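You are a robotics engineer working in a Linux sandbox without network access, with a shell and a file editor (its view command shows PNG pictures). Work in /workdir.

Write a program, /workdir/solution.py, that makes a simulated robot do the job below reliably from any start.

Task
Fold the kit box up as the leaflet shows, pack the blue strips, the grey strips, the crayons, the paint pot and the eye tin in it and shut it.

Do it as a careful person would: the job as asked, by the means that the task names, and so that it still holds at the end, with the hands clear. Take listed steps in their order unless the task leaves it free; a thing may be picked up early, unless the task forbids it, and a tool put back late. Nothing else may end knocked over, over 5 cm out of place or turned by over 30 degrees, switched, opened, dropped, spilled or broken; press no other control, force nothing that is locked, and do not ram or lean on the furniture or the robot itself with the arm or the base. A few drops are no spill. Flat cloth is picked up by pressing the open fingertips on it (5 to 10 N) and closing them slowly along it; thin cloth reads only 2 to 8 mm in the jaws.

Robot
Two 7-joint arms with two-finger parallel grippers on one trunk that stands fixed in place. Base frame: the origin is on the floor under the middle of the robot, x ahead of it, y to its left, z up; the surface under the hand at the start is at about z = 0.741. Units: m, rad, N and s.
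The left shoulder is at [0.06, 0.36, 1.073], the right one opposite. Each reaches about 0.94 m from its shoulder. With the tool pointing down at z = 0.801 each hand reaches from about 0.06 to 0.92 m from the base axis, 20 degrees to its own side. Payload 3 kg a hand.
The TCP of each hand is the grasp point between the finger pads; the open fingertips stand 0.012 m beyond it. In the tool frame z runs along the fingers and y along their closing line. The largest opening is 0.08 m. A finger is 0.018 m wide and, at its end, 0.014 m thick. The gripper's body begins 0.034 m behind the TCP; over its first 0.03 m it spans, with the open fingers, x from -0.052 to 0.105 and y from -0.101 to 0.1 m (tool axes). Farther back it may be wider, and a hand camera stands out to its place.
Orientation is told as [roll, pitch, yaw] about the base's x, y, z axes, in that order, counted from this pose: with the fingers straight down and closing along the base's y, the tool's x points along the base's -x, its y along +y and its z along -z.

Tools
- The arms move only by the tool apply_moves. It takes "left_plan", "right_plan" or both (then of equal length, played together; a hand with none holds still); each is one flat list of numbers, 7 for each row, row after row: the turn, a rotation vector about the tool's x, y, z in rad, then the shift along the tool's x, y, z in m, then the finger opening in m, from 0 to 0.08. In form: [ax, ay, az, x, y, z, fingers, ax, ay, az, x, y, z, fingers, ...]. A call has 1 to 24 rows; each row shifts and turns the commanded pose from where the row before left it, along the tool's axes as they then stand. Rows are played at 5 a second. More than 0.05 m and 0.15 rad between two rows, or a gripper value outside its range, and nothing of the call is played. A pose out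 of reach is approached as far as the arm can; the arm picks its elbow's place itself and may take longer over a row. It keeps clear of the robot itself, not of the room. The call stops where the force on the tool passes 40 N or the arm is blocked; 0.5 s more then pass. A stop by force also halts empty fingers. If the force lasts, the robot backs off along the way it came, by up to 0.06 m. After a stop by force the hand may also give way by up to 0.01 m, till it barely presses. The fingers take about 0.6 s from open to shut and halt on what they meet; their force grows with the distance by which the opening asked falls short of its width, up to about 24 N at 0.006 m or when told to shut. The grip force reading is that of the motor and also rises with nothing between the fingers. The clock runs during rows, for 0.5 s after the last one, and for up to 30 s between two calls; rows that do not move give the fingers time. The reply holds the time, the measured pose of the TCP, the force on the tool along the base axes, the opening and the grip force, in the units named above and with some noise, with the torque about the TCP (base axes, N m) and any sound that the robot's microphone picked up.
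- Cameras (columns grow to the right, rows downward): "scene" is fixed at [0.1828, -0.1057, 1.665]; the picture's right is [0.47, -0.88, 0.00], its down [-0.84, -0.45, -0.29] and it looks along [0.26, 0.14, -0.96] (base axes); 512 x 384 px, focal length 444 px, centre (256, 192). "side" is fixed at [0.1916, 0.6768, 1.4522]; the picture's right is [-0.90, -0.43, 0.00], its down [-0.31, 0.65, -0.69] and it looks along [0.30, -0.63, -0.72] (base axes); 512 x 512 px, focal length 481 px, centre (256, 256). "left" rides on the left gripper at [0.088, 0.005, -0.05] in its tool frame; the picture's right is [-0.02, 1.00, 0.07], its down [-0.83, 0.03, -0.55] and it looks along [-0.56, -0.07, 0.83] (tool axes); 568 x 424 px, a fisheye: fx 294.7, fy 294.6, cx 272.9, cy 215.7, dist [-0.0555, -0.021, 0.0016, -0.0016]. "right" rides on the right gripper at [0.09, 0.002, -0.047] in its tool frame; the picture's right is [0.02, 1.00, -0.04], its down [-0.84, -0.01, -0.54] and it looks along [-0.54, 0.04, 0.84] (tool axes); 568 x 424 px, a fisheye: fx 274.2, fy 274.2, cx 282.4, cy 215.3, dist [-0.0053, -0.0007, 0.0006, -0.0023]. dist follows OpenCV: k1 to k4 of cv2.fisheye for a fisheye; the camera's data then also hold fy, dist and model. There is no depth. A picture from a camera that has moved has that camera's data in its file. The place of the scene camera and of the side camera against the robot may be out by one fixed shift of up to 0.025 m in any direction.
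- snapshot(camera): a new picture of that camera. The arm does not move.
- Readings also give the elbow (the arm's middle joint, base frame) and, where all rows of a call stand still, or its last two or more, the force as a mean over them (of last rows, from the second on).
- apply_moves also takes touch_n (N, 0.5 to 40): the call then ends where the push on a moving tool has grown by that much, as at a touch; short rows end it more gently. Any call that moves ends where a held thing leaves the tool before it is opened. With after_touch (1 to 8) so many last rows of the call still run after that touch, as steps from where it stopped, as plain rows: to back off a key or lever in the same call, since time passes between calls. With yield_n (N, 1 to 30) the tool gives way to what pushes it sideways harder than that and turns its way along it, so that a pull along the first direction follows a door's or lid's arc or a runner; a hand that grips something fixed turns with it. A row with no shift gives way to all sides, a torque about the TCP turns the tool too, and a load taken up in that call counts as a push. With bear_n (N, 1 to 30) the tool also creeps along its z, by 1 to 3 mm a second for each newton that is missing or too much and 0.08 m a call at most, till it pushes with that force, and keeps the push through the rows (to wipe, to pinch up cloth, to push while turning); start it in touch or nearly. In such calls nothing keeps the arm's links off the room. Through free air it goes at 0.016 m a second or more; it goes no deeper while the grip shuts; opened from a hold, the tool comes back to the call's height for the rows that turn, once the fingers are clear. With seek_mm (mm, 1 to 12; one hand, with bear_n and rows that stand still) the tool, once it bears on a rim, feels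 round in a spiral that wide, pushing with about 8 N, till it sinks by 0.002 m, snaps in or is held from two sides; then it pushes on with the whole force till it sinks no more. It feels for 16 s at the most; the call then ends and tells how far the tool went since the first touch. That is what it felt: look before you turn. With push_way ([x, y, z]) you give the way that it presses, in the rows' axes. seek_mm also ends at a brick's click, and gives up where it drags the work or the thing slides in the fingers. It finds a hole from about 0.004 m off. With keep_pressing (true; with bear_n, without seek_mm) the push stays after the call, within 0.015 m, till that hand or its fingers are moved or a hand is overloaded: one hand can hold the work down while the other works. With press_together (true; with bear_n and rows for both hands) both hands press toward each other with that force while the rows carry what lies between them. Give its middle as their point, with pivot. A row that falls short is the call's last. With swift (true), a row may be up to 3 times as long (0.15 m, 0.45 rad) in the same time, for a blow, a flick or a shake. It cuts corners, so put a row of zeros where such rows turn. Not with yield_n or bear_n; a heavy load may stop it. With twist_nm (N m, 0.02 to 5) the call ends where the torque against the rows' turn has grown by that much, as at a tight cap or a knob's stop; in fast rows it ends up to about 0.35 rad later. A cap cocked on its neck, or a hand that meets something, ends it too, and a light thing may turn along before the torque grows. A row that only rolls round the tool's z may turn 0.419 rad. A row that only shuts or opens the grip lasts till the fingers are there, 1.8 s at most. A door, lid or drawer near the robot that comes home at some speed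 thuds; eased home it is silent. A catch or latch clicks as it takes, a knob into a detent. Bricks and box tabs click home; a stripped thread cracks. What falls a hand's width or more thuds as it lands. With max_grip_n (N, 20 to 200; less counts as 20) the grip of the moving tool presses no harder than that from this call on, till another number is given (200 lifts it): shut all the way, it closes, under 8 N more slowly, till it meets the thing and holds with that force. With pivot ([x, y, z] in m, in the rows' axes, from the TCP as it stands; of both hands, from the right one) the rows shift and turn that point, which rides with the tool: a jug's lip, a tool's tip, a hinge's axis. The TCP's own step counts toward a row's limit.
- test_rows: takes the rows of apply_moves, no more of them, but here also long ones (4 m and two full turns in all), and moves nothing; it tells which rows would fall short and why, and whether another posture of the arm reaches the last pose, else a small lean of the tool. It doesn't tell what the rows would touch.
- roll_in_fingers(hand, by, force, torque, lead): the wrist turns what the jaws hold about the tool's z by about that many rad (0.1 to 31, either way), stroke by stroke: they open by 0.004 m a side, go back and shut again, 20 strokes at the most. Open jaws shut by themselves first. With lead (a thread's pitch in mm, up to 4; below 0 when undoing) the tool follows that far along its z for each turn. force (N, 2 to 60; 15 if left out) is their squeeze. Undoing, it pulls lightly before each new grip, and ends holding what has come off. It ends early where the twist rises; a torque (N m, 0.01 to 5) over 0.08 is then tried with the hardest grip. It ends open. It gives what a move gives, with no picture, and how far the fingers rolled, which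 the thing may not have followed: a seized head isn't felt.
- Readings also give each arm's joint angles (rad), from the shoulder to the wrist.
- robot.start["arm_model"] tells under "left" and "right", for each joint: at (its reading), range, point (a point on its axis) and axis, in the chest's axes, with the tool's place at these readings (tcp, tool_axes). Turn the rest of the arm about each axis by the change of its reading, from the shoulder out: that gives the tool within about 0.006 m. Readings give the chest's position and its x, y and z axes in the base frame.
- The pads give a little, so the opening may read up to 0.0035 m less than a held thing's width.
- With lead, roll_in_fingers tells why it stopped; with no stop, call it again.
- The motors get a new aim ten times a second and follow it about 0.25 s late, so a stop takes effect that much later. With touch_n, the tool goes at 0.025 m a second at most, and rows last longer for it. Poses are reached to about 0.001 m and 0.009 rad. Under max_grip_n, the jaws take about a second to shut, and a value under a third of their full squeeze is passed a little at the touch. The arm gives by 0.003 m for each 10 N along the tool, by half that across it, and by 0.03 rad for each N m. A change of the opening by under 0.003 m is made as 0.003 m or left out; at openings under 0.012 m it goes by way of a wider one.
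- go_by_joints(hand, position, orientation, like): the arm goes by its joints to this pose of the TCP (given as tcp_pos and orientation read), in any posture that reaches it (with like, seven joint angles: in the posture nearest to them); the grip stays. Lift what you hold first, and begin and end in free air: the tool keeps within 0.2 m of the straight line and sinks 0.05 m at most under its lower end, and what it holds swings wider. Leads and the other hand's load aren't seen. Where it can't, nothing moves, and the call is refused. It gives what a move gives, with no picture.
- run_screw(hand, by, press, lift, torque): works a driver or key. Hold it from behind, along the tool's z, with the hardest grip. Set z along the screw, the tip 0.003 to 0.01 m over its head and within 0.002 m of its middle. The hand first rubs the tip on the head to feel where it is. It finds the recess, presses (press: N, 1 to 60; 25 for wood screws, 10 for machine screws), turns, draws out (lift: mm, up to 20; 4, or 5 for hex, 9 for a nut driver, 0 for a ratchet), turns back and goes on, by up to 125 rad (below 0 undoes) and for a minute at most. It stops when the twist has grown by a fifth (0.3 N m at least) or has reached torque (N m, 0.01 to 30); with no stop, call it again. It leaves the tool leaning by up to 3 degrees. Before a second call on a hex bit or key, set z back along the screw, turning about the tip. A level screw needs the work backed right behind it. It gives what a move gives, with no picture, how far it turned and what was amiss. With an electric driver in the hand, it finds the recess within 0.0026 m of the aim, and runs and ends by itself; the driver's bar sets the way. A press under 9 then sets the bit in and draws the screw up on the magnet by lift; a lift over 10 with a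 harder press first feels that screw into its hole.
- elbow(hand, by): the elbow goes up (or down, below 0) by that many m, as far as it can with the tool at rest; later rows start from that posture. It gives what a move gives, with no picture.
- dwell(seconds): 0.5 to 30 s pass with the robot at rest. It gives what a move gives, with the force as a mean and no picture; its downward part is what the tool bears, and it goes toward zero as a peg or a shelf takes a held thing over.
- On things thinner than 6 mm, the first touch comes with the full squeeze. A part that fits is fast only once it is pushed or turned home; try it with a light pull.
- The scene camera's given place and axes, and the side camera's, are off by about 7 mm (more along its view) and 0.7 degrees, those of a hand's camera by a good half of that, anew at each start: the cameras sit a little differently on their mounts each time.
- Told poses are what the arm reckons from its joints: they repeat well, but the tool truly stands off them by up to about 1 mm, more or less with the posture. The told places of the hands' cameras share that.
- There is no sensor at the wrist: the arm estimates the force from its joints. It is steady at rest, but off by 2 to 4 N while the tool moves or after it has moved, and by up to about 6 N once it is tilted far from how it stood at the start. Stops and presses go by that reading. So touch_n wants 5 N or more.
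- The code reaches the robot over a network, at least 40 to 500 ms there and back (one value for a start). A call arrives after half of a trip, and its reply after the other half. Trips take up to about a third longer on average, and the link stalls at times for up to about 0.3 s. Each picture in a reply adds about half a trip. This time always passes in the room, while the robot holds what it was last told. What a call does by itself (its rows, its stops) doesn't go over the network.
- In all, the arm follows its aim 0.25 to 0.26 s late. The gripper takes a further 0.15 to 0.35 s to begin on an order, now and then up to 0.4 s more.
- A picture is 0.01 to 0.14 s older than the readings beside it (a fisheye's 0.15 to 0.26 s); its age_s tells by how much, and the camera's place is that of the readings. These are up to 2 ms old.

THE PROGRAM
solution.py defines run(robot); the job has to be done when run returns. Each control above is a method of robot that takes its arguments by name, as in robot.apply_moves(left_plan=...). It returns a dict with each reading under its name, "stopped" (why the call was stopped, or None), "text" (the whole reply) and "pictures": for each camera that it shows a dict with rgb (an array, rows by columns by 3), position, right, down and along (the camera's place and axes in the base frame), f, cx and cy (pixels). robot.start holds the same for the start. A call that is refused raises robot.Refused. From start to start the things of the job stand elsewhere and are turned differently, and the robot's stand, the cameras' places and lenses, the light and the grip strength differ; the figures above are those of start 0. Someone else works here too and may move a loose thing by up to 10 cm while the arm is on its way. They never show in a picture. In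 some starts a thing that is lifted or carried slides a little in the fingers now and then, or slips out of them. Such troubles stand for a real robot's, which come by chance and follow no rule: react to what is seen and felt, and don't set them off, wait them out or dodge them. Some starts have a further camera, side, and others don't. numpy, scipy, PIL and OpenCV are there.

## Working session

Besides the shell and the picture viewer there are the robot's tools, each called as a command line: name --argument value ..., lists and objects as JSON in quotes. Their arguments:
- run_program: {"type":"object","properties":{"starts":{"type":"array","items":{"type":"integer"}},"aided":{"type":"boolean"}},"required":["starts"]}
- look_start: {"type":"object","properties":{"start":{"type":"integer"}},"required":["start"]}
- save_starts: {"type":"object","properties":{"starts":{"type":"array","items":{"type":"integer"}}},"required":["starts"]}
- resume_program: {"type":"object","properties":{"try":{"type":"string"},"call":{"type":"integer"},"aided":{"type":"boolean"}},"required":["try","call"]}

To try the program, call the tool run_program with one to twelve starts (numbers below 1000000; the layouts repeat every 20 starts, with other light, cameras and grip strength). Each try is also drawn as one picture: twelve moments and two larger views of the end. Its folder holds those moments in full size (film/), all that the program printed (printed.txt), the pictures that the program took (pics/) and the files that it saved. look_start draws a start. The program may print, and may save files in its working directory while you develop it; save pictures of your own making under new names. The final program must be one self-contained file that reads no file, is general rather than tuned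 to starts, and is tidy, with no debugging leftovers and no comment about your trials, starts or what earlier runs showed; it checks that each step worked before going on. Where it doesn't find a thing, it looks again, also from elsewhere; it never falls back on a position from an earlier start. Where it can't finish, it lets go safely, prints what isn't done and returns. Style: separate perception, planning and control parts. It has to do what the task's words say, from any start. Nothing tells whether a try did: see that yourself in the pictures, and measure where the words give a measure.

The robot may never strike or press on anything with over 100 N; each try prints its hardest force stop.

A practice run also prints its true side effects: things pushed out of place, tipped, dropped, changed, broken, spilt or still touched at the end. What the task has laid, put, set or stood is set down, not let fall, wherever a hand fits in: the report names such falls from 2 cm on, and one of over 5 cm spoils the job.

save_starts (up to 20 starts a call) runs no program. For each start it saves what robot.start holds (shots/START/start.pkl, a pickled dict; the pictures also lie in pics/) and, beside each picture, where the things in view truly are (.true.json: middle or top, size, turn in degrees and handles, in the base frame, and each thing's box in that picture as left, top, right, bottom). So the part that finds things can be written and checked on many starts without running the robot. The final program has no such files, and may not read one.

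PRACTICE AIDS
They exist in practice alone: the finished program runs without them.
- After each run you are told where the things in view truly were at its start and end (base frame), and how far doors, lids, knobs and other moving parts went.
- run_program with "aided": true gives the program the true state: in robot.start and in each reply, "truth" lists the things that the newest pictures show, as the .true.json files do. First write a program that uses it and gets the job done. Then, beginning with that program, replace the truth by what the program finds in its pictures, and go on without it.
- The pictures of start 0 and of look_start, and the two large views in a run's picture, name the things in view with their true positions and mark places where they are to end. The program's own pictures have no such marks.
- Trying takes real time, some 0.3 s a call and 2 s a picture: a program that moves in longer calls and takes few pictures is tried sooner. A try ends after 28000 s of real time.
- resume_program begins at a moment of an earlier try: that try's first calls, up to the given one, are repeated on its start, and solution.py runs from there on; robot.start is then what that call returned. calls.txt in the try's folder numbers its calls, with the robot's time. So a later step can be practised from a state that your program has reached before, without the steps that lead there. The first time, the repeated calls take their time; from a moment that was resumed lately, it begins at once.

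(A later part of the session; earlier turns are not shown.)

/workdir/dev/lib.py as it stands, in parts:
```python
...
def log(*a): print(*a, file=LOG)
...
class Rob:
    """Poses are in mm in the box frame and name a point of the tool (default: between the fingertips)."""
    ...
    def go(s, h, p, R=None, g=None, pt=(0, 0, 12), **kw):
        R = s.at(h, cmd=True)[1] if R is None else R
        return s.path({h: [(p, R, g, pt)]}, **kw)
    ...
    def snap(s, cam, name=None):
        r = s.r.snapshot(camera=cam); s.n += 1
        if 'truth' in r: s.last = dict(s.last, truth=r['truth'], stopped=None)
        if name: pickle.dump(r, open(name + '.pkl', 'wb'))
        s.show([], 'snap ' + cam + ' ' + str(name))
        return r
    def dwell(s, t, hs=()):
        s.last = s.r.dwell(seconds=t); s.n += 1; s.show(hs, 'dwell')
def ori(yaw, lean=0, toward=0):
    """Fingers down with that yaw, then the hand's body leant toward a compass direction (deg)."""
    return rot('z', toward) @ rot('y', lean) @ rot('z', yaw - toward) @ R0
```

```bash
cd /workdir; ls; cat mk lastlog ll
```

```text
dev
lastlog
ll
mk
pics
runs
shots
solution.py
start0
#!/bin/bash
cd /workdir; cat dev/lib.py dev/lib2.py dev/${1:-e5}.py > solution.py
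#!/bin/bash
date
for d in $(ls -d /workdir/runs/* | sort | tail -${1:-1}); do echo $d; cat $d/log.txt; done
#!/bin/bash
/workdir/lastlog $1 | grep -vE "^#[0-9]+  \| [^E]* \| $|table|edge |^#[0-9]+  \| .*touch$|snap.*\| $"
```

```bash
cd /workdir; cat dev/lib.py; cat dev/lib2.py; cat dev/e5.py
```

```text
import numpy as np, cv2, pickle, os, time
from scipy.spatial.transform import Rotation as Rot, Slerp
np.set_printoptions(suppress=True, linewidth=200)
D = np.pi / 180
R0 = np.diag([-1.0, 1.0, -1.0])
def rpy(r, p, y):
    return Rot.from_euler('xyz', [r, p, y]).as_matrix() @ R0
def rot(ax, deg):
    return Rot.from_euler(ax, deg, degrees=True).as_matrix()
LOG = open('log.txt', 'w', buffering=1)
JL = open('joints.txt', 'w', buffering=1)
def log(*a): print(*a, file=LOG)
H = ('left', 'right')
class Rob:
    """Poses are in mm in the box frame and name a point of the tool (default: between the fingertips)."""
    def __init__(s, robot, o, yaw, n=0):
        s.r = robot; s.last = robot.start; s.n = n
        s.o = np.array(o, float); s.B = rot('z', yaw)
        s.cmd = {h: s.pose(h) for h in H}
        s.grip = {h: float(np.clip(s.last[h + '_grip_width'], 0, 0.08)) for h in H}
        for h in H:
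            if s.grip[h] < 0.0035: s.grip[h] = 0.0
    def pose(s, h):
        return np.array(s.last[h + '_tcp_pos'], float), rpy(*s.last[h + '_orientation'])
    def world(s, p, R, pt=(0, 0, 12)):
        Rw = s.B @ R
        return s.o + s.B @ np.array(p, float) / 1000 - Rw @ np.array(pt, float) / 1000, Rw
    def at(s, h, pt=(0, 0, 12), cmd=False):
        p, R = s.cmd[h] if cmd else s.pose(h)
        return s.B.T @ (p + R @ np.array(pt, float) / 1000 - s.o) * 1000, s.B.T @ R
    def angles(s):
        s.known = dict(getattr(s, 'known', {}), **{''.join(w[0] for w in t['name'].split()[2:]): t['now'] for t in s.last.get('truth', []) if 'now' in t})
        return s.known
    def show(s, hs, tag=''):
        out = [f'#{s.n} {tag}']
        for h in hs:
            p, R = s.at(h); c, C = s.at(h, cmd=True)
            e = np.linalg.norm(Rot.from_matrix(R @ C.T).as_rotvec()) / D
            out.append(f"{h[0]} {p.round(1)} F{(s.B.T @ np.array(s.last[h + '_force'])).round(1)} g{s.last[h + '_grip_width'] * 1000:.1f}" + (f' ERR{(p - c).round(1)} {e:.1f}' if np.linalg.norm(p - c) > 1.5 or e > 1 else ''))
        old = s.shown = getattr(s, 'shown', {})
        a = {k: v for k, v in s.angles().items() if abs(v - old.get(k, 0)) > 1.5}; old.update(a)
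        out.append(' '.join(f'{k}={v:.0f}' for k, v in sorted(a.items())))
        for t in s.last.get('truth', []):
            if t['name'] == 'kit box':
                bx = f"box{(s.B.T @ (np.array(t['centre']) - s.o) * 1000).round(0)} y{t['yaw']:.0f} t{t['tilt']}"
                if bx != getattr(s, 'bx', ''): out.append(bx)
                s.bx = bx
        if s.last['stopped']: out.append('STOP ' + str(s.last['stopped'])[11:].replace('the force on the tool changed by as much as was asked','touch').split('; the commanded pose now lies on the row')[0])
        for k in s.last:
            if 'sound' in k or 'hear' in k or 'note' in k: out.append(f'{k}: {s.last[k]}')
        log(' | '.join(out))
    def path(s, ways, step=30, turn=7, tag='', **kw):
        """ways: {hand: [(p, R[, g[, pt]]), ...]} of equal length."""
        hs = list(ways); rows = {h: [] for h in hs}; cur = {h: s.cmd[h] for h in hs}; g = dict(s.grip)
        for i in range(len(ways[hs[0]])):
            tg = {}; n = 1
            for h in hs:
                w = ways[h][i]
                tg[h] = s.world(w[0], w[1], *w[3:])
                if len(w) > 2 and w[2] is not None: g[h] = w[2] / 1000
                rv = Rot.from_matrix(cur[h][1].T @ tg[h][1]).as_rotvec()
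                n = max(n, int(np.ceil(np.linalg.norm(tg[h][0] - cur[h][0]) * 1000 / step - 1e-6)), int(np.ceil(np.linalg.norm(rv) / D / turn - 1e-6)))
            for h in hs:
                p0, Rc = cur[h]; rv = Rot.from_matrix(Rc.T @ tg[h][1]).as_rotvec() / n
                for k in range(n):
                    rows[h].append(list(rv) + list(Rc.T @ (tg[h][0] - p0) / n) + [g[h]])
                    Rc = Rc @ Rot.from_rotvec(rv).as_matrix()
                cur[h] = tg[h]
        for i in range(0, len(rows[hs[0]]), 24):
            s.last = s.r.apply_moves(**{h + '_plan': [float(x) for r in rows[h][i:i + 24] for x in r] for h in hs}, **kw); s.n += 1
            JL.write(repr([tag, s.last['left_joint angles'], s.last['right_joint angles'], s.last['stopped']]) + '\n')
            if s.last['stopped']: break
        for h in hs:
            s.grip[h] = g[h]
            s.cmd[h] = s.pose(h) if s.last['stopped'] or 'bear_n' in kw or 'yield_n' in kw else cur[h]
        s.show(hs, tag)
        for h in hs:
            if np.linalg.norm(s.pose(h)[0] - s.cmd[h][0]) > 0.0012 and np.linalg.norm(s.last[h + '_force']) < 4.5: s.sync(h)
        return s.last
    def joints(s, h, p, R, like):
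        P, Q = s.world(p, R)
        s.last = s.r.go_by_joints(hand=h, position=P.tolist(), orientation=Rot.from_matrix(Q @ R0).as_euler('xyz').tolist(), like=like); s.n += 1
        s.cmd[h] = P, Q; s.show([h], 'joints')
    def go(s, h, p, R=None, g=None, pt=(0, 0, 12), **kw):
        R = s.at(h, cmd=True)[1] if R is None else R
        return s.path({h: [(p, R, g, pt)]}, **kw)
    def by(s, h, d, g=None, n=1, **kw):
        p, R = s.at(h, cmd=True)
        return s.path({h: [(p + d, R, g)] * n}, **kw)
    def sync(s, h):
        s.cmd[h] = s.pose(h)
    def hold(s, h, n=26):
        s.by(h, [0, 0, -11], step=0.8, touch_n=6)
        s.by(h, [0, 0, 0], n=6, bear_n=n, keep_pressing=True, push_way=[float(x) for x in -s.cmd[h][1][2]])
    def unhold(s, h, up=30):
        s.by(h, [0, 0, up], step=8); s.sync(h)
    def truebox(s):
        for t in s.last.get('truth', []):
            if t['name'] == 'kit box':
                s.o[:2] = t['centre'][:2]; yaw = t['yaw']
        P = {t['name']: np.array(t['pivot'][:2]) for t in s.last['truth'] if 'pivot' in t}
        a = [P[k] for k in ('kit box front wall',) if k in P]; c = [P[k] for k in ('kit box back wall',) if k in P]
        if a and c: d = c[0] - a[0]; yaw = (yaw + np.arctan2(-d[0], d[1]) / D) / 2
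        s.B = rot('z', yaw); log('frame', s.o, round(yaw, 1))
    def snap(s, cam, name=None):
        r = s.r.snapshot(camera=cam); s.n += 1
        if 'truth' in r: s.last = dict(s.last, truth=r['truth'], stopped=None)
        if name: pickle.dump(r, open(name + '.pkl', 'wb'))
        s.show([], 'snap ' + cam + ' ' + str(name))
        return r
    def dwell(s, t, hs=()):
        s.last = s.r.dwell(seconds=t); s.n += 1; s.show(hs, 'dwell')
def ori(yaw, lean=0, toward=0):
    """Fingers down with that yaw, then the hand's body leant toward a compass direction (deg)."""
    return rot('z', toward) @ rot('y', lean) @ rot('z', yaw - toward) @ R0
def drag(r, goal_xy, goal_yaw):
    L, Rr = H
    P = {L: np.array([0, 205, 0.]), Rr: np.array([0, -85, 0.])}
    r.path({h: [(P[h] + (0, 0, z), ori(0), 30) for z in (70, 8)] for h in H})
    for h in H: r.by(h, [0, 0, -11], step=0.8, touch_n=6)
    goal = r.B.T @ (np.array([*goal_xy, r.o[2]]) - r.o) * 1000 / 0.82; dy = (goal_yaw - np.arctan2(r.B[1, 0], r.B[0, 0]) / D) / 0.82
    u = np.cumsum(np.minimum(np.arange(1, 25), 8)); u = u / u[-1]
    r.path({h: [(goal * k + rot('z', dy * k) @ r.at(h)[0], ori(dy * k)) for k in u] for h in H}, bear_n=8)
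    r.path({h: [(r.at(h)[0] + (0, 0, 80), r.at(h)[1])] for h in H})
    for h in H: r.sync(h)
    r.snap('side'); r.truebox()
def test(r, h, poses):
    rows = []; p0, Rc = r.cmd[h]
    for p, R in poses:
        p1, R1 = r.world(p, R)
        rows += list(Rot.from_matrix(Rc.T @ R1).as_rotvec()) + list(Rc.T @ (p1 - p0)) + [0.0]; p0, Rc = p1, R1
    return r.r.test_rows(**{h + '_plan': [float(x) for x in rows]})
import re
def first_bad(a):
    m = re.search(r'row (\d+): ([^;]*)', a['text'])
    return (int(m.group(1)) - 1, m.group(2)) if m else (None, '')
def A(*v): return np.array(v, float)
UP = A(0, 0, 1)
def hold(r, h, p, R, g=80, n=28):
    r.path({h: [(A(*p, z), R, g) for z in (75, 8)]})
    r.hold(h, n)
def flap(r, h, C, out, Lf, yaw, top, lean, wait=0, push=12):
    n = A(np.cos(out * D), np.sin(out * D), 0); C = A(*C, 0); R = ori(yaw)
    way = R.T @ -n; pt = A(9 * round(way[0]), 14 * round(way[1]), 12); kw = dict(bear_n=push, push_way=[float(x) for x in way])
    def rim(a): return n * (Lf * np.cos(a * D) + 1.5 * np.sin(a * D)) + UP * (1.5 + Lf * np.sin(a * D) - 1.5 * np.cos(a * D))
    r.path({h: [(C + n * (Lf + 6) + UP * z, R, 0, pt) for z in (75, 8)]})
    r.go(h, C + n * (Lf + 6) + UP * 1.5, R, 0, pt, step=2)
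    r.by(h, -n * 16, step=1, touch_n=5, tag='edge')
    r.by(h, n * 1)
    r.by(h, -UP * 4.4, step=0.4, touch_n=5, tag='table')
    p0 = r.at(h, pt)[0]
    ang = [0] * 6 + list(np.cumsum(np.linspace(1, 3.8 if top else 4.6, 10)))
    r.path({h: [(p0 + rim(a) - rim(0), R, 0, pt) for a in ang]}, tag='lift', **kw)
    r.path({h: [(p0 + n * 5 + UP * z, R, 0, pt) for z in (14, 4)]}, step=5)
    r.go(h, p0 + n * 3 + UP * 1, R, 0, pt, step=2)
    r.by(h, -n * 12, step=1, touch_n=5, tag='edge2')
    p1 = r.at(h, pt)[0]
    ang = [7] * 4 + list(7 + np.cumsum(np.linspace(1.4, 3.6, 10)))
    r.path({h: [(p1 + rim(a) - rim(7), R, 0, pt) for a in ang]}, tag='lift2', **kw)
    C1 = p1 - rim(7); C1[2] = p0[2]
    if not top: return
    def way_(a, off=0):
        lam = np.interp(a, (40, 80, 135, 170), (0, lean, lean, 0)); d = np.interp(a, (32, 80), (5, 10)); b = max(a, 90 - lam) * D
        return C1 + off + rim(a) - d * (n * np.cos(b) + UP * np.sin(b)), ori(yaw, lam, out), 0, pt
    off = r.at(h, pt)[0] - way_(ang[-1])[0]; log('off', off.round(1))
    r.path({h: [way_(a, off * np.interp(a, (45, 90), (1, 0))) for a in np.linspace(35, top, 22)]}, tag='over')
    if wait: r.dwell(wait)
    r.path({h: [way_(a) for a in np.linspace(top, 70, 8)] + [(way_(70)[0] + n * 12 + UP * 45, R, 0, pt)]}, tag='off')
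def ear(r, h, sx, sy, side, g=12, wait=1, lean=0):
    R = ori(-90 * sy, lean, 0); X0 = 81.5 + 40 / np.tan(side * D)
    def P(w, v, z=37): return A(sx * (X0 - w), sy * (73 + v), z)
    r.path({h: [(P(-26, 52, 72), R, 0), (P(-26, 52, 23), R, 0)]})
    r.path({h: [(P(*a), R, 0) for a in ((-10, 52, 23), (8, 46, 24), (19, 33, 29), (16, 22, 35), (12, 16))] + [(P(12, 16), R, 50)]}, step=7, tag='sweep')
    w = X0 - 86 + g / 2
    r.path({h: [(P(*a), R, 50) for a in ((12, -5), (w, -30))]}, step=7, tag='in')
    r.path({h: [(P(w, -30), R, g)] * int(1 + wait * 5)}, tag='pinch')
    r.path({h: [(P(*a), R, 50) for a in ((w, -30), (12, -5), (12, 24), (12, 24, 72))]}, step=15, tag='out')
LIKE = {'left': [-1.65, 0.87, 1.57, 2.62, -1.18, 0.98, 0.06], 'right': [-0.15, 0.71, 1.07, 2.05, -0.83, 0.89, -0.18]}
def front(r, h, push=12):
    n = A(0, -1, 0); Lf = 55; g = 62
    def R_(yaw, roll): return rot('y', roll) @ ori(yaw)
    R = R_(87, -0.4); sy = np.sign(R[0, 1]); ptA = A(-9, -sy * (g / 2 + 14), 12); ptB = A(-9, sy * (g / 2 + 14), 12)
    def rim(a): return n * (Lf * np.cos(a * D) - Lf) + UP * Lf * np.sin(a * D)
    r.path({h: [((-45, -185, z), R, g, ptA) for z in (75, 8)]})
    r.go(h, (-45, -185, 1.5), R, g, ptA, step=2)
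    r.by(h, -n * 16, step=1, touch_n=5, tag='edge')
    r.by(h, n * 1)
    r.by(h, -UP * 4.4, step=0.4, touch_n=5, tag='table')
    p0 = r.at(h, ptA)[0]
    ang = [0] * 6 + list(np.cumsum(np.linspace(1, 2.6, 8)))
    W = [(p0 + rim(a), R_(87, -0.4 + 6.4 * a / ang[-1]), g, ptA) for a in ang]
    W += [(W[-1][0], R_(yaw, 6), g, ptA) for yaw in (88.5, 90)]
    pB = W[-1][0] + W[-1][1] @ (ptB - ptA)
    W += [(pB, R_(yaw, 6), g, ptB) for yaw in (91.5, 93)]
    W += [(pB + rim(a) - rim(ang[-1]), R_(93 + k, 6 - k), g, ptB) for k, a in enumerate((17, 20, 23, 26))]
    r.path({h: W}, tag='lift', bear_n=push, push_way=[float(x) for x in R.T @ -n])
    log(p0, r.at(h, ptB)[0])
    W = []
    for u, z, yaw in ((86, 27, 100), (78, 41, 110), (66, 55, 125), (48, 68, 150), (35, 74, 165), (22, 77, 180), (-5, 77, 180), (-26, 73, 180)):
        sup = 9 * abs(np.sin(yaw * D)) + 7 * abs(np.cos(yaw * D))
        W.append(((42, -76.5 - u - sup, z), ori(yaw), g, (0, sy * (g / 2 + 7), 12)))
    r.path({h: W[:2]}, step=5, tag='rise')
    r.path({h: W[2:4]}, step=5, tag='rise')
    r.path({h: W[4:]}, step=5, tag='upright')
def roll(r, h):
    X = 52; R = ori(180, 15, 0)
    for u, z, g in ((-1, 70, 56), (-10, 66, 42), (-14, 56, 42), (-14, 44, 42), (-12, 34, 42), (-10, 28, 30), (-6, 24, 20), (-3.5, 23, 13), (-3.5, 23, 9)):
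        r.go(h, (X, -76.5 - u, z), R, g, step=4, tag='roll')
def run(robot):
    r = Rob(robot, (0.46, 0.207, 0.7413), 0.9, 48)
    L, Rr = H
    ear(r, L, -1, 1, 80, g=16, lean=14)
    ear(r, L, 1, 1, 80, g=16)
    r.unhold(Rr)
    r.path({L: [((0, 140, 90), ori(0), 80)], Rr: [((0, -110, 90), ori(90), 0)]})
    hold(r, L, (-8, 110), ori(0), n=28)
    r.truebox()
    ear(r, Rr, 1, -1, 78, g=16)
    ear(r, Rr, -1, -1, 78, g=16)
    r.go(Rr, (-45, -190, 85), ori(90), 0)
    r.snap('right')
    front(r, Rr)
    r.snap('side')
    roll(r, Rr)
    r.snap('right')
```

```bash
cd /workdir; ls runs | tail -3; ls runs/030_start0 runs/030_start0/pics runs/030_start0/film; tail -30 runs/030_start0/log.txt; tail -15 runs/030_start0/calls.txt
```

```text
028_start0
029_start0
030_start0
runs/030_start0:
calls.txt
film
film.png
joints.txt
log.txt
pics
printed.txt
solution.py

runs/030_start0/film:
00_150s.png
01_159s.png
02_171s.png
03_171s.png
04_182s.png
05_192s.png
06_205s.png
07_218s.png
08_230s.png
09_230s.png
10_246s.png
11_259s.png

runs/030_start0/pics:
071_side.json
071_side.png
104_right.json
104_right.png
116_side.json
116_side.png
126_right.json
126_right.png
#67 pinch | r [ 76.9 -42.9  37.8] F[-2.2 -1.2  0.8] g15.6 | rfe=163 rs=88
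#68 out | r [ 77.9 -97.4  72. ] F[ 0.9 -2.2  1.7] g50.3 | rfe=90 rs=79
#69  | r [-116.3 -125.3   21.7] F[-2.2 -0.5  3.1] g0.0 | 
#70 sweep | r [-77.4 -88.8  37.8] F[-1.2 -1.5  1.2] g50.3 | lfe=84 ls=82
#71 in | r [-77.6 -43.7  37.9] F[-1.2 -1.5  1.2] g50.3 | lfe=138 ls=78
#72 pinch | r [-77.8 -43.   37.7] F[-2.4 -0.9  1.4] g16.0 | lfe=162 ls=87
#73 out | r [-77.5 -97.   72.7] F[ 1.4 -0.3  0.2] g49.9 | lfe=90 ls=78
#74  | r [ -44.2 -189.2   85.6] F[-0.7 -1.3  1.6] g0.0 | 
#75 snap right None | 
#76  | r [  -0.5 -196.9    7.9] F[-1.1  0.4  1.4] g61.6 | 
#77  | r [   0.1 -196.9    2.1] F[-1.2 -0.3  2.1] g61.6 | 
#78 edge | r [  -0.5 -188.9    2.1] F[-0.7 -2.   1.5] g61.6 |  | STOP row 12 (right hand): touch
#79  | r [  -1.  -189.     2.3] F[-1.7 -1.3  1. ] g61.6 | 
#80 table | r [  -1.  -190.1    0.4] F[-1.3 -1.8  0.4] g61.6 |  | STOP row 10 (right hand): touch
#81 lift | r [   1.3 -186.3   16.7] F[ -2.3 -10.9   1.3] g61.2 | fw=5 iw=8 wt=8
[ -45.50043903 -179.05475923    0.24715125] [  45.3079132  -173.47331262   14.59903015]
#82 rise | r [   7.3 -175.8   42.4] F[ 1.3 -3.4  0.2] g62.0 ERR[1.  2.6 1.4] 0.6 | fw=8 iw=21 wt=32 | box[ 1. -0.  1.] y1 t0
#83 rise | r [  21.8 -166.4   67. ] F[ 1.2 -3.3  1.9] g61.6 ERR[-1.2  1.5 -1. ] 0.4 | fw=26 iw=19 wt=44
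#84 upright | r [ 41.6 -94.8  74. ] F[ 0.7 -1.2  3.9] g61.6 | fw=79 wt=51
#85 snap side None | 
#86 roll | r [ 49.8 -75.9  69.5] F[-1.9 -2.4  2.3] g55.4 ERR[-2.2 -0.4 -0.5] 0.5 | fw=92 iw=17 rfe=105 rs=80
#87 roll | r [ 52.4 -67.2  66.6] F[-1.9 -4.6  4.8] g41.3 | iw=20 rfe=103
#88 roll | r [ 53.7 -63.9  58.7] F[-3.9 -4.6  8. ] g41.3 ERR[ 1.7 -1.4  2.7] 0.2 | iw=39 wt=46
#89 roll | r [ 54.4 -62.4  54. ] F[-6.2 -7.8 21.6] g40.6 ERR[ 2.4  0.1 10. ] 0.8 | iw=53 rfe=101 rs=82 wt=41
#90 roll | r [ 55.9 -62.6  47.5] F[-4.7 -4.4 28.1] g41.3 ERR[ 3.9  1.9 13.5] 1.5 | iw=79 rfe=98 wt=28
#91 roll | r [ 53.9 -64.7  30.6] F[-2.   1.2  6.1] g29.3 ERR[1.9 1.8 2.6] 0.7 | fw=88 iw=92 rfe=89 rs=85 wt=49
#92 roll | r [ 53.4 -69.1  28.5] F[-1.6  2.7  1. ] g20.7 | iw=107 | STOP row 2 (right hand): the held thing left the tool; the commanded pose is now the measured one
#93 roll | r [ 52.9 -72.4  24.4] F[-1.8  3.2  4.2] g13.7 ERR[0.9 0.6 1.4] 0.5 | fw=90 iw=120 rs=88 wt=52
#94 roll | r [ 52.5 -73.   23.4] F[-2.4  1.3  3.1] g9.7 | iw=122 wt=55 | box[ 1. -1.  1.] y1 t0
#95 snap right None | 
81 238.1 s apply_moves
82 240.1 s apply_moves
83 242.1 s apply_moves
84 246.5 s apply_moves
85 246.6 s snapshot
86 248.5 s apply_moves
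87 249.8 s apply_moves
88 251.0 s apply_moves
89 252.3 s apply_moves
90 253.5 s apply_moves
91 254.5 s apply_moves
92 256.4 s apply_moves
93 258.0 s apply_moves
94 259.2 s apply_moves
95 259.4 s snapshot
```

View /workdir/start0/pics/000_side.png

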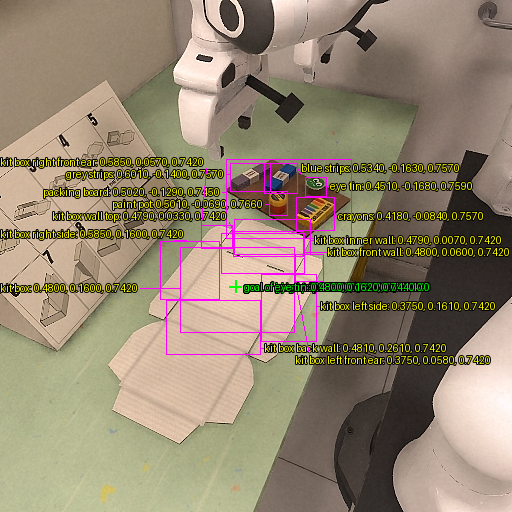

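```bash
cd /workdir; python3 - <<'E'
import re
s=open('dev/lib.py').read()
s=s.replace("""        for k in s.last:
            if 'sound' in k or 'hear' in k or 'note' in k: out.append(f'{k}: {s.last[k]}')
""","""        for ln in s.last.get('text', '').split('\\n'):
            if any(w in ln for w in ('sound', 'hear', 'click', 'thud', 'microph')): out.append('SND ' + ln)
""")
open('dev/lib.py','w').write(s)
E
cat > dev/e6.py <<'E'
def run(robot):
    r = Rob(robot, (0.461, 0.206, 0.7413), 0.9, 92)
    L, Rr = H
    R = ori(180, 15, 0)
    for u, z, g in ((-3.5, 23, 13), (-3.5, 23, 9)):
        r.go(Rr, (52, -76.5 - u, z), R, g, step=4, tag='roll')
        log(r.last['text'])
    r.go(Rr, (52, -73, 23), R, 40)
    r.go(Rr, (52, -73, 80), R, 40)
    r.dwell(2, [Rr])
    r.snap('right'); r.snap('left'); r.snap('side')
    log(r.last['truth'])
E
./mk e6
```

```text
(no output)
```

resume_program --try "030_start0" --call 92 --aided true

```text
start 0: the program ran to its end; ended at 265 s after 8 calls; force stops 0; side effects: kit box is still touched; kit box lid is still touched; picture: runs/031_start0/film.png
truly, at the start (base frame, m): kit box middle [0.48, 0.16, 0.742], turned 0.0 degrees; blue strips middle [0.534, -0.163, 0.757], turned 83.0 degrees; kit box inside top [0.48, 0.162, 0.744], turned 0.0 degrees; grey strips middle [0.601, -0.14, 0.757], turned 68.0 degrees; crayons middle [0.418, -0.084, 0.757], turned 76.0 degrees; paint pot middle [0.501, -0.069, 0.766], turned 143.0 degrees; eye tin middle [0.451, -0.168, 0.759], turned 137.0 degrees; packing board middle [0.502, -0.129, 0.745], turned -106.0 degrees; kit box front wall middle [0.48, 0.06, 0.742], turned to -0.0 degrees (shut 90.0, open 0.0); kit box wall top middle [0.479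, 0.033, 0.742], turned to -0.0 degrees (shut 90.0, open 0.0); kit box right side middle [0.585, 0.16, 0.742], turned to 0.0 degrees (shut 90.0, open 0.0); kit box right front ear middle [0.585, 0.057, 0.742], turned to -0.0 degrees (shut 90.0, open 0.0); kit box inner wall middle [0.479, 0.007, 0.742], turned to 0.0 degrees (shut 90.0, open 0.0); kit box left side middle [0.375, 0.161, 0.742], turned to 0.0 degrees (shut 90.0, open 0.0); kit box back wall middle [0.481, 0.261, 0.742], turned to -0.0 degrees (shut 90.0, open 0.0); kit box left front ear middle [0.375, 0.058, 0.742], turned to -0.0 degrees (shut 90.0, open 0.0)
truly, at the end (base frame, m): kit box middle [0.461, 0.206, 0.742], turned 1.0 degrees; blue strips middle [0.534, -0.163, 0.757], turned 83.0 degrees; kit box inside top [0.461, 0.208, 0.744], turned 1.0 degrees; grey strips middle [0.601, -0.14, 0.757], turned 68.0 degrees; crayons middle [0.418, -0.084, 0.757], turned 76.0 degrees; paint pot middle [0.501, -0.069, 0.766], turned 143.0 degrees; eye tin middle [0.451, -0.168, 0.759], turned 137.0 degrees; kit box back wall middle [0.459, 0.306, 0.742], turned to -0.0 degrees (shut 90.0, open 0.0); kit box right front ear middle [0.518, 0.132, 0.77], turned to 87.9 degrees (shut 90.0, open 0.0); kit box left back ear middle [0.401, 0.278, 0.769], turned to 91.6 degrees (shut 90.0, open 0.0); kit box inner wall middle [0.462, 0.118, 0.799], turned to 65.6 degrees (shut 90.0, open 0.0); kit box right back ear middle [0.519, 0.278, 0.77], turned to 95.0 degrees (shut 90.0, open 0.0); kit box wall top middle [0.462, 0.099, 0.782], turned to 29.1 degrees (shut 90.0, open 0.0); kit box lid middle [0.458, 0.401, 0.742], turned to 0.0 degrees (shut 90.0, open 0.0); kit box front wall middle [0.462, 0.115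, 0.761], turned to 51.2 degrees (shut 90.0, open 0.0); kit box right side middle [0.546, 0.207, 0.766], turned to 81.1 degrees (shut 90.0, open 0.0)
truly, parts that move: kit box front wall turns from 90 (shut) to 0 (open) degrees: -0 at the start, -0 to 92.5 on the way, 51.2 at the end; kit box wall top turns from 90 (shut) to 0 (open) degrees: -0 at the start, -0 to 55.5 on the way, 29.1 at the end; kit box right side turns from 90 (shut) to 0 (open) degrees: 0 at the start, 0 to 87.7 on the way, 81.1 at the end; kit box right front ear turns from 90 (shut) to 0 (open) degrees: -0 at the start, -1.2 to 162.8 on the way, 87.9 at the end; kit box inner wall turns from 90 (shut) to 0 (open) degrees: 0 at the start, 0 to 121.7 on the way, 65.6 at the end; kit box left side turns from 90 (shut) to 0 (open) degrees: 0 at the start, 0 to 90.5 on the way, 77.9 at the end; kit box back wall turns from 90 (shut) to 0 (open) degrees: -0 at the start, -0 to -0 on the way, -0 at the end; kit box left front ear turns from 90 (shut) to 0 (open) degrees: -0 at the start, -1.1 to 162.4 on the way, 90.5 at the end
```

```bash
cd /workdir; ./lastlog
```

```text
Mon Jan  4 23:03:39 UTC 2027
/workdir/runs/031_start0
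#93 roll | r [ 52.5 -72.   23.8] F[-2.9  3.1  4.1] g13.7 | fw=90 iw=120 lbe=92 rbe=95 rfe=90 rs=88 wt=52 | box[0. 0. 1.] y1 t0
t: 258.0
left_tcp_pos: [0.4505, 0.3167, 0.7558]
left_orientation: [0.0, -0.003, 0.018]
left_force: [-2.5, 5.8, 27.2]
left_still pressing with: 28
left_ft_torque: [-0.21, 0.09, 0.26]
left_grip_width: 0.08
left_finger_force: 0.0
left_joint angles: [-1.059, 0.691, 0.906, 2.555, -1.381, 0.536, 1.084]
left_elbow: [0.2339, 0.538, 1.2841]
right_tcp_pos: [0.5177, 0.1349, 0.7767]
right_orientation: [-0.002, -0.257, -3.121]
right_force: [-2.9, 3.1, 4.1]
right_ft_torque: [0.31, -0.39, -0.09]
right_grip_width: 0.0137
right_finger_force: 1.5
right_joint angles: [0.141, 1.154, 0.867, 1.44, -0.698, 1.11, -2.047]
right_elbow: [0.3589, -0.2538, 1.1519]
right joints allow a turn about the tool's z of: [4.712, -1.745]
chest position: [-0.0004, -0.0002, 1.0731]
chest axes: [[1.0, 0.0, 0.0005], [0.0, 1.0, 0.0002], [-0.0005, -0.0002, 1.0]]
#94 roll | r [ 52.5 -72.4  23.1] F[-3.1  2.2  3.4] g9.7 | wt=56
t: 259.1
left_tcp_pos: [0.4503, 0.3164, 0.7556]
left_orientation: [0.0, -0.003, 0.016]
left_force: [-1.6, 4.0, 26.4]
left_mean force: [-2.11, 4.95, 26.88]
left_still pressing with: 28
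left_ft_torque: [-0.15, 0.16, 0.19]
left_grip_width: 0.08
left_finger_force: 0.1
left_joint angles: [-1.058, 0.691, 0.906, 2.555, -1.381, 0.536, 1.084]
left_elbow: [0.235, 0.5379, 1.284]
right_tcp_pos: [0.5177, 0.1345, 0.776]
right_orientation: [0.002, -0.258, -3.129]
right_force: [-3.1, 2.2, 3.4]
right_mean force: [-2.36, 3.17, 3.71]
right_ft_torque: [0.29, -0.27, 0.07]
right_grip_width: 0.0097
right_finger_force: 9.9
right_joint angles: [0.143, 1.155, 0.867, 1.44, -0.696, 1.112, -2.04]
right_elbow: [0.3589, -0.2538, 1.1519]
right joints allow a turn about the tool's z of: [4.712, -1.745]
chest position: [-0.0004, -0.0002, 1.0731]
chest axes: [[1.0, 0.0, 0.0005], [0.0, 1.0, 0.0002], [-0.0005, -0.0002, 1.0]]
#95  | r [ 52.8 -73.8  22.4] F[-1.6  0.   3.7] g40.6 | fw=88 iw=107 wt=46
#96  | r [ 51.6 -73.8  79.3] F[-2.4 -3.7  2.5] g40.6 | fw=51 iw=66 rfe=88 rs=81 wt=29
#97 dwell | r [ 51.7 -73.5  79.4] F[-2.9 -3.6  2.6] g40.6 | 
#98 snap right None | 
#99 snap left None | 
#100 snap side None | 
[{'name': 'kit box', 'centre': [0.461, 0.206, 0.742], 'size': [0.163, 0.153, 0.003], 'yaw': 1.0, 'tilt': 0, 'foot_top_z': [0.741, 0.744]}, {'name': 'blue strips', 'centre': [0.534, -0.163, 0.757], 'size': [0.101, 0.028, 0.018], 'yaw': 83.0, 'tilt': 0, 'foot_top_z': [0.748, 0.766]}, {'name': 'kit box inside', 'top': [0.461, 0.208, 0.744], 'size': [0.136, 0.116], 'yaw': 1.0}, {'name': 'crayons', 'centre': [0.418, -0.084, 0.757], 'size': [0.08, 0.043, 0.018], 'yaw': 76.0, 'tilt': 0, 'foot_top_z': [0.748, 0.766]}, {'name': 'paint pot', 'centre': [0.501, -0.069, 0.766], 'size': [0.04, 0.04, 0.036], 'yaw': 143.0, 'tilt': 0, 'foot_top_z': [0.748, 0.784]}, {'name': 'eye tin', 'centre': [0.451, -0.168, 0.759], 'size': [0.045, 0.045, 0.021], 'yaw': 137.0, 'tilt': 0, 'foot_top_z': [0.748, 0.769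]}, {'name': 'kit box back wall', 'centre': [0.459, 0.306, 0.742], 'moves': 'turns', 'axis': [1.0, 0.01, 0.0], 'pivot': [0.46, 0.283, 0.742], 'now': -0.0, 'shut_open': [90.0, 0.0]}, {'name': 'kit box right front ear', 'centre': [0.518, 0.132, 0.77], 'handles': [[0.495, 0.131, 0.769]], 'moves': 'turns', 'axis': [-0.15, 0.0, -0.99], 'pivot': [0.547, 0.134, 0.766], 'now': 87.9, 'shut_open': [90.0, 0.0]}, {'name': 'kit box left back ear', 'centre': [0.401, 0.278, 0.769], 'handles': [[0.422, 0.278, 0.763]], 'moves': 'turns', 'axis': [0.15, 0.0, -0.99], 'pivot': [0.375, 0.278, 0.766], 'now': 91.6, 'shut_open': [90.0, 0.0]}, {'name': 'kit box inner wall', 'centre': [0.462, 0.118, 0.799], 'handles': [[0.461, 0.131, 0.807]], 'moves': 'turns', 'axis': [-1.0, -0.01, 0.0], 'pivot': [0.462, 0.099, 0.786], 'now': 65.6, 'shut_open': [90.0, 0.0]}, {'name': 'kit box right back ear', 'centre': [0.519, 0.278, 0.77], 'handles': [[0.499, 0.276, 0.768]], 'moves': 'turns', 'axis': [0.15, 0.0, 0.99], 'pivot': [0.545, 0.28, 0.766], 'now': 95.0, 'shut_open': [90.0, 0.0]}, {'name': 'kit box wall top', 'centre': [0.462, 0.099, 0.782], 'moves': 'turns', 'axis': [-1.0, -0.01, 0.0], 'pivot': [0.462, 0.1, 0.779], 'now': 29.1, 'shut_open': [90.0, 0.0]}, {'name': 'kit box lid', 'centre': [0.458, 0.401, 0.742], 'moves': 'turns', 'axis': [1.0, 0.01, 0.0], 'pivot': [0.459, 0.33, 0.742], 'now': 0.0, 'shut_open': [90.0, 0.0]}, {'name': 'kit box front wall', 'centre': [0.462, 0.115, 0.761], 'moves': 'turns', 'axis': [-1.0, -0.01, 0.0], 'pivot': [0.461, 0.13, 0.742], 'now': 51.2, 'shut_open': [90.0, 0.0]}, {'name': 'kit box right side', 'centre': [0.546, 0.207, 0.766], 'moves': 'turns', 'axis': [0.01, -1.0, 0.0], 'pivot': [0.542, 0.207, 0.742], 'now': 81.1, 'shut_open': [90.0, 0.0]}, {'name': 'kit box left lid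 wing', 'centre': [0.363, 0.403, 0.742], 'handles': [[0.35, 0.414, 0.742]], 'moves': 'turns', 'axis': [-0.01, 1.0, 0.0], 'pivot': [0.381, 0.401, 0.742], 'now': 0.1, 'shut_open': [90.0, 0.0]}]
```

```bash
cd /workdir
cat > dev/e6.py <<'E'
def run(robot):
    r = Rob(robot, (0.461, 0.206, 0.7413), 0.9, 92)
    L, Rr = H
    R = ori(180, 15, 0)
    for u, z, g in ((-6, 22, 20), (-6, 18, 20), (-6, 15, 20), (-4.5, 15, 16), (-3.5, 15, 12), (-3.5, 13, 12), (-3.5, 11, 12), (-3.5, 9, 12), (-3.5, 9, 9)):
        r.go(Rr, (52, -76.5 - u, z), R, g, step=2, tag='roll')
    log(r.last['text'][-300:])
    r.go(Rr, (52, -73, 13), R, 40)
    r.go(Rr, (52, -73, 80), R, 40)
    r.dwell(2, [Rr])
    r.snap('right'); r.snap('side')
E
./mk e6
```

```text
(no output)
```

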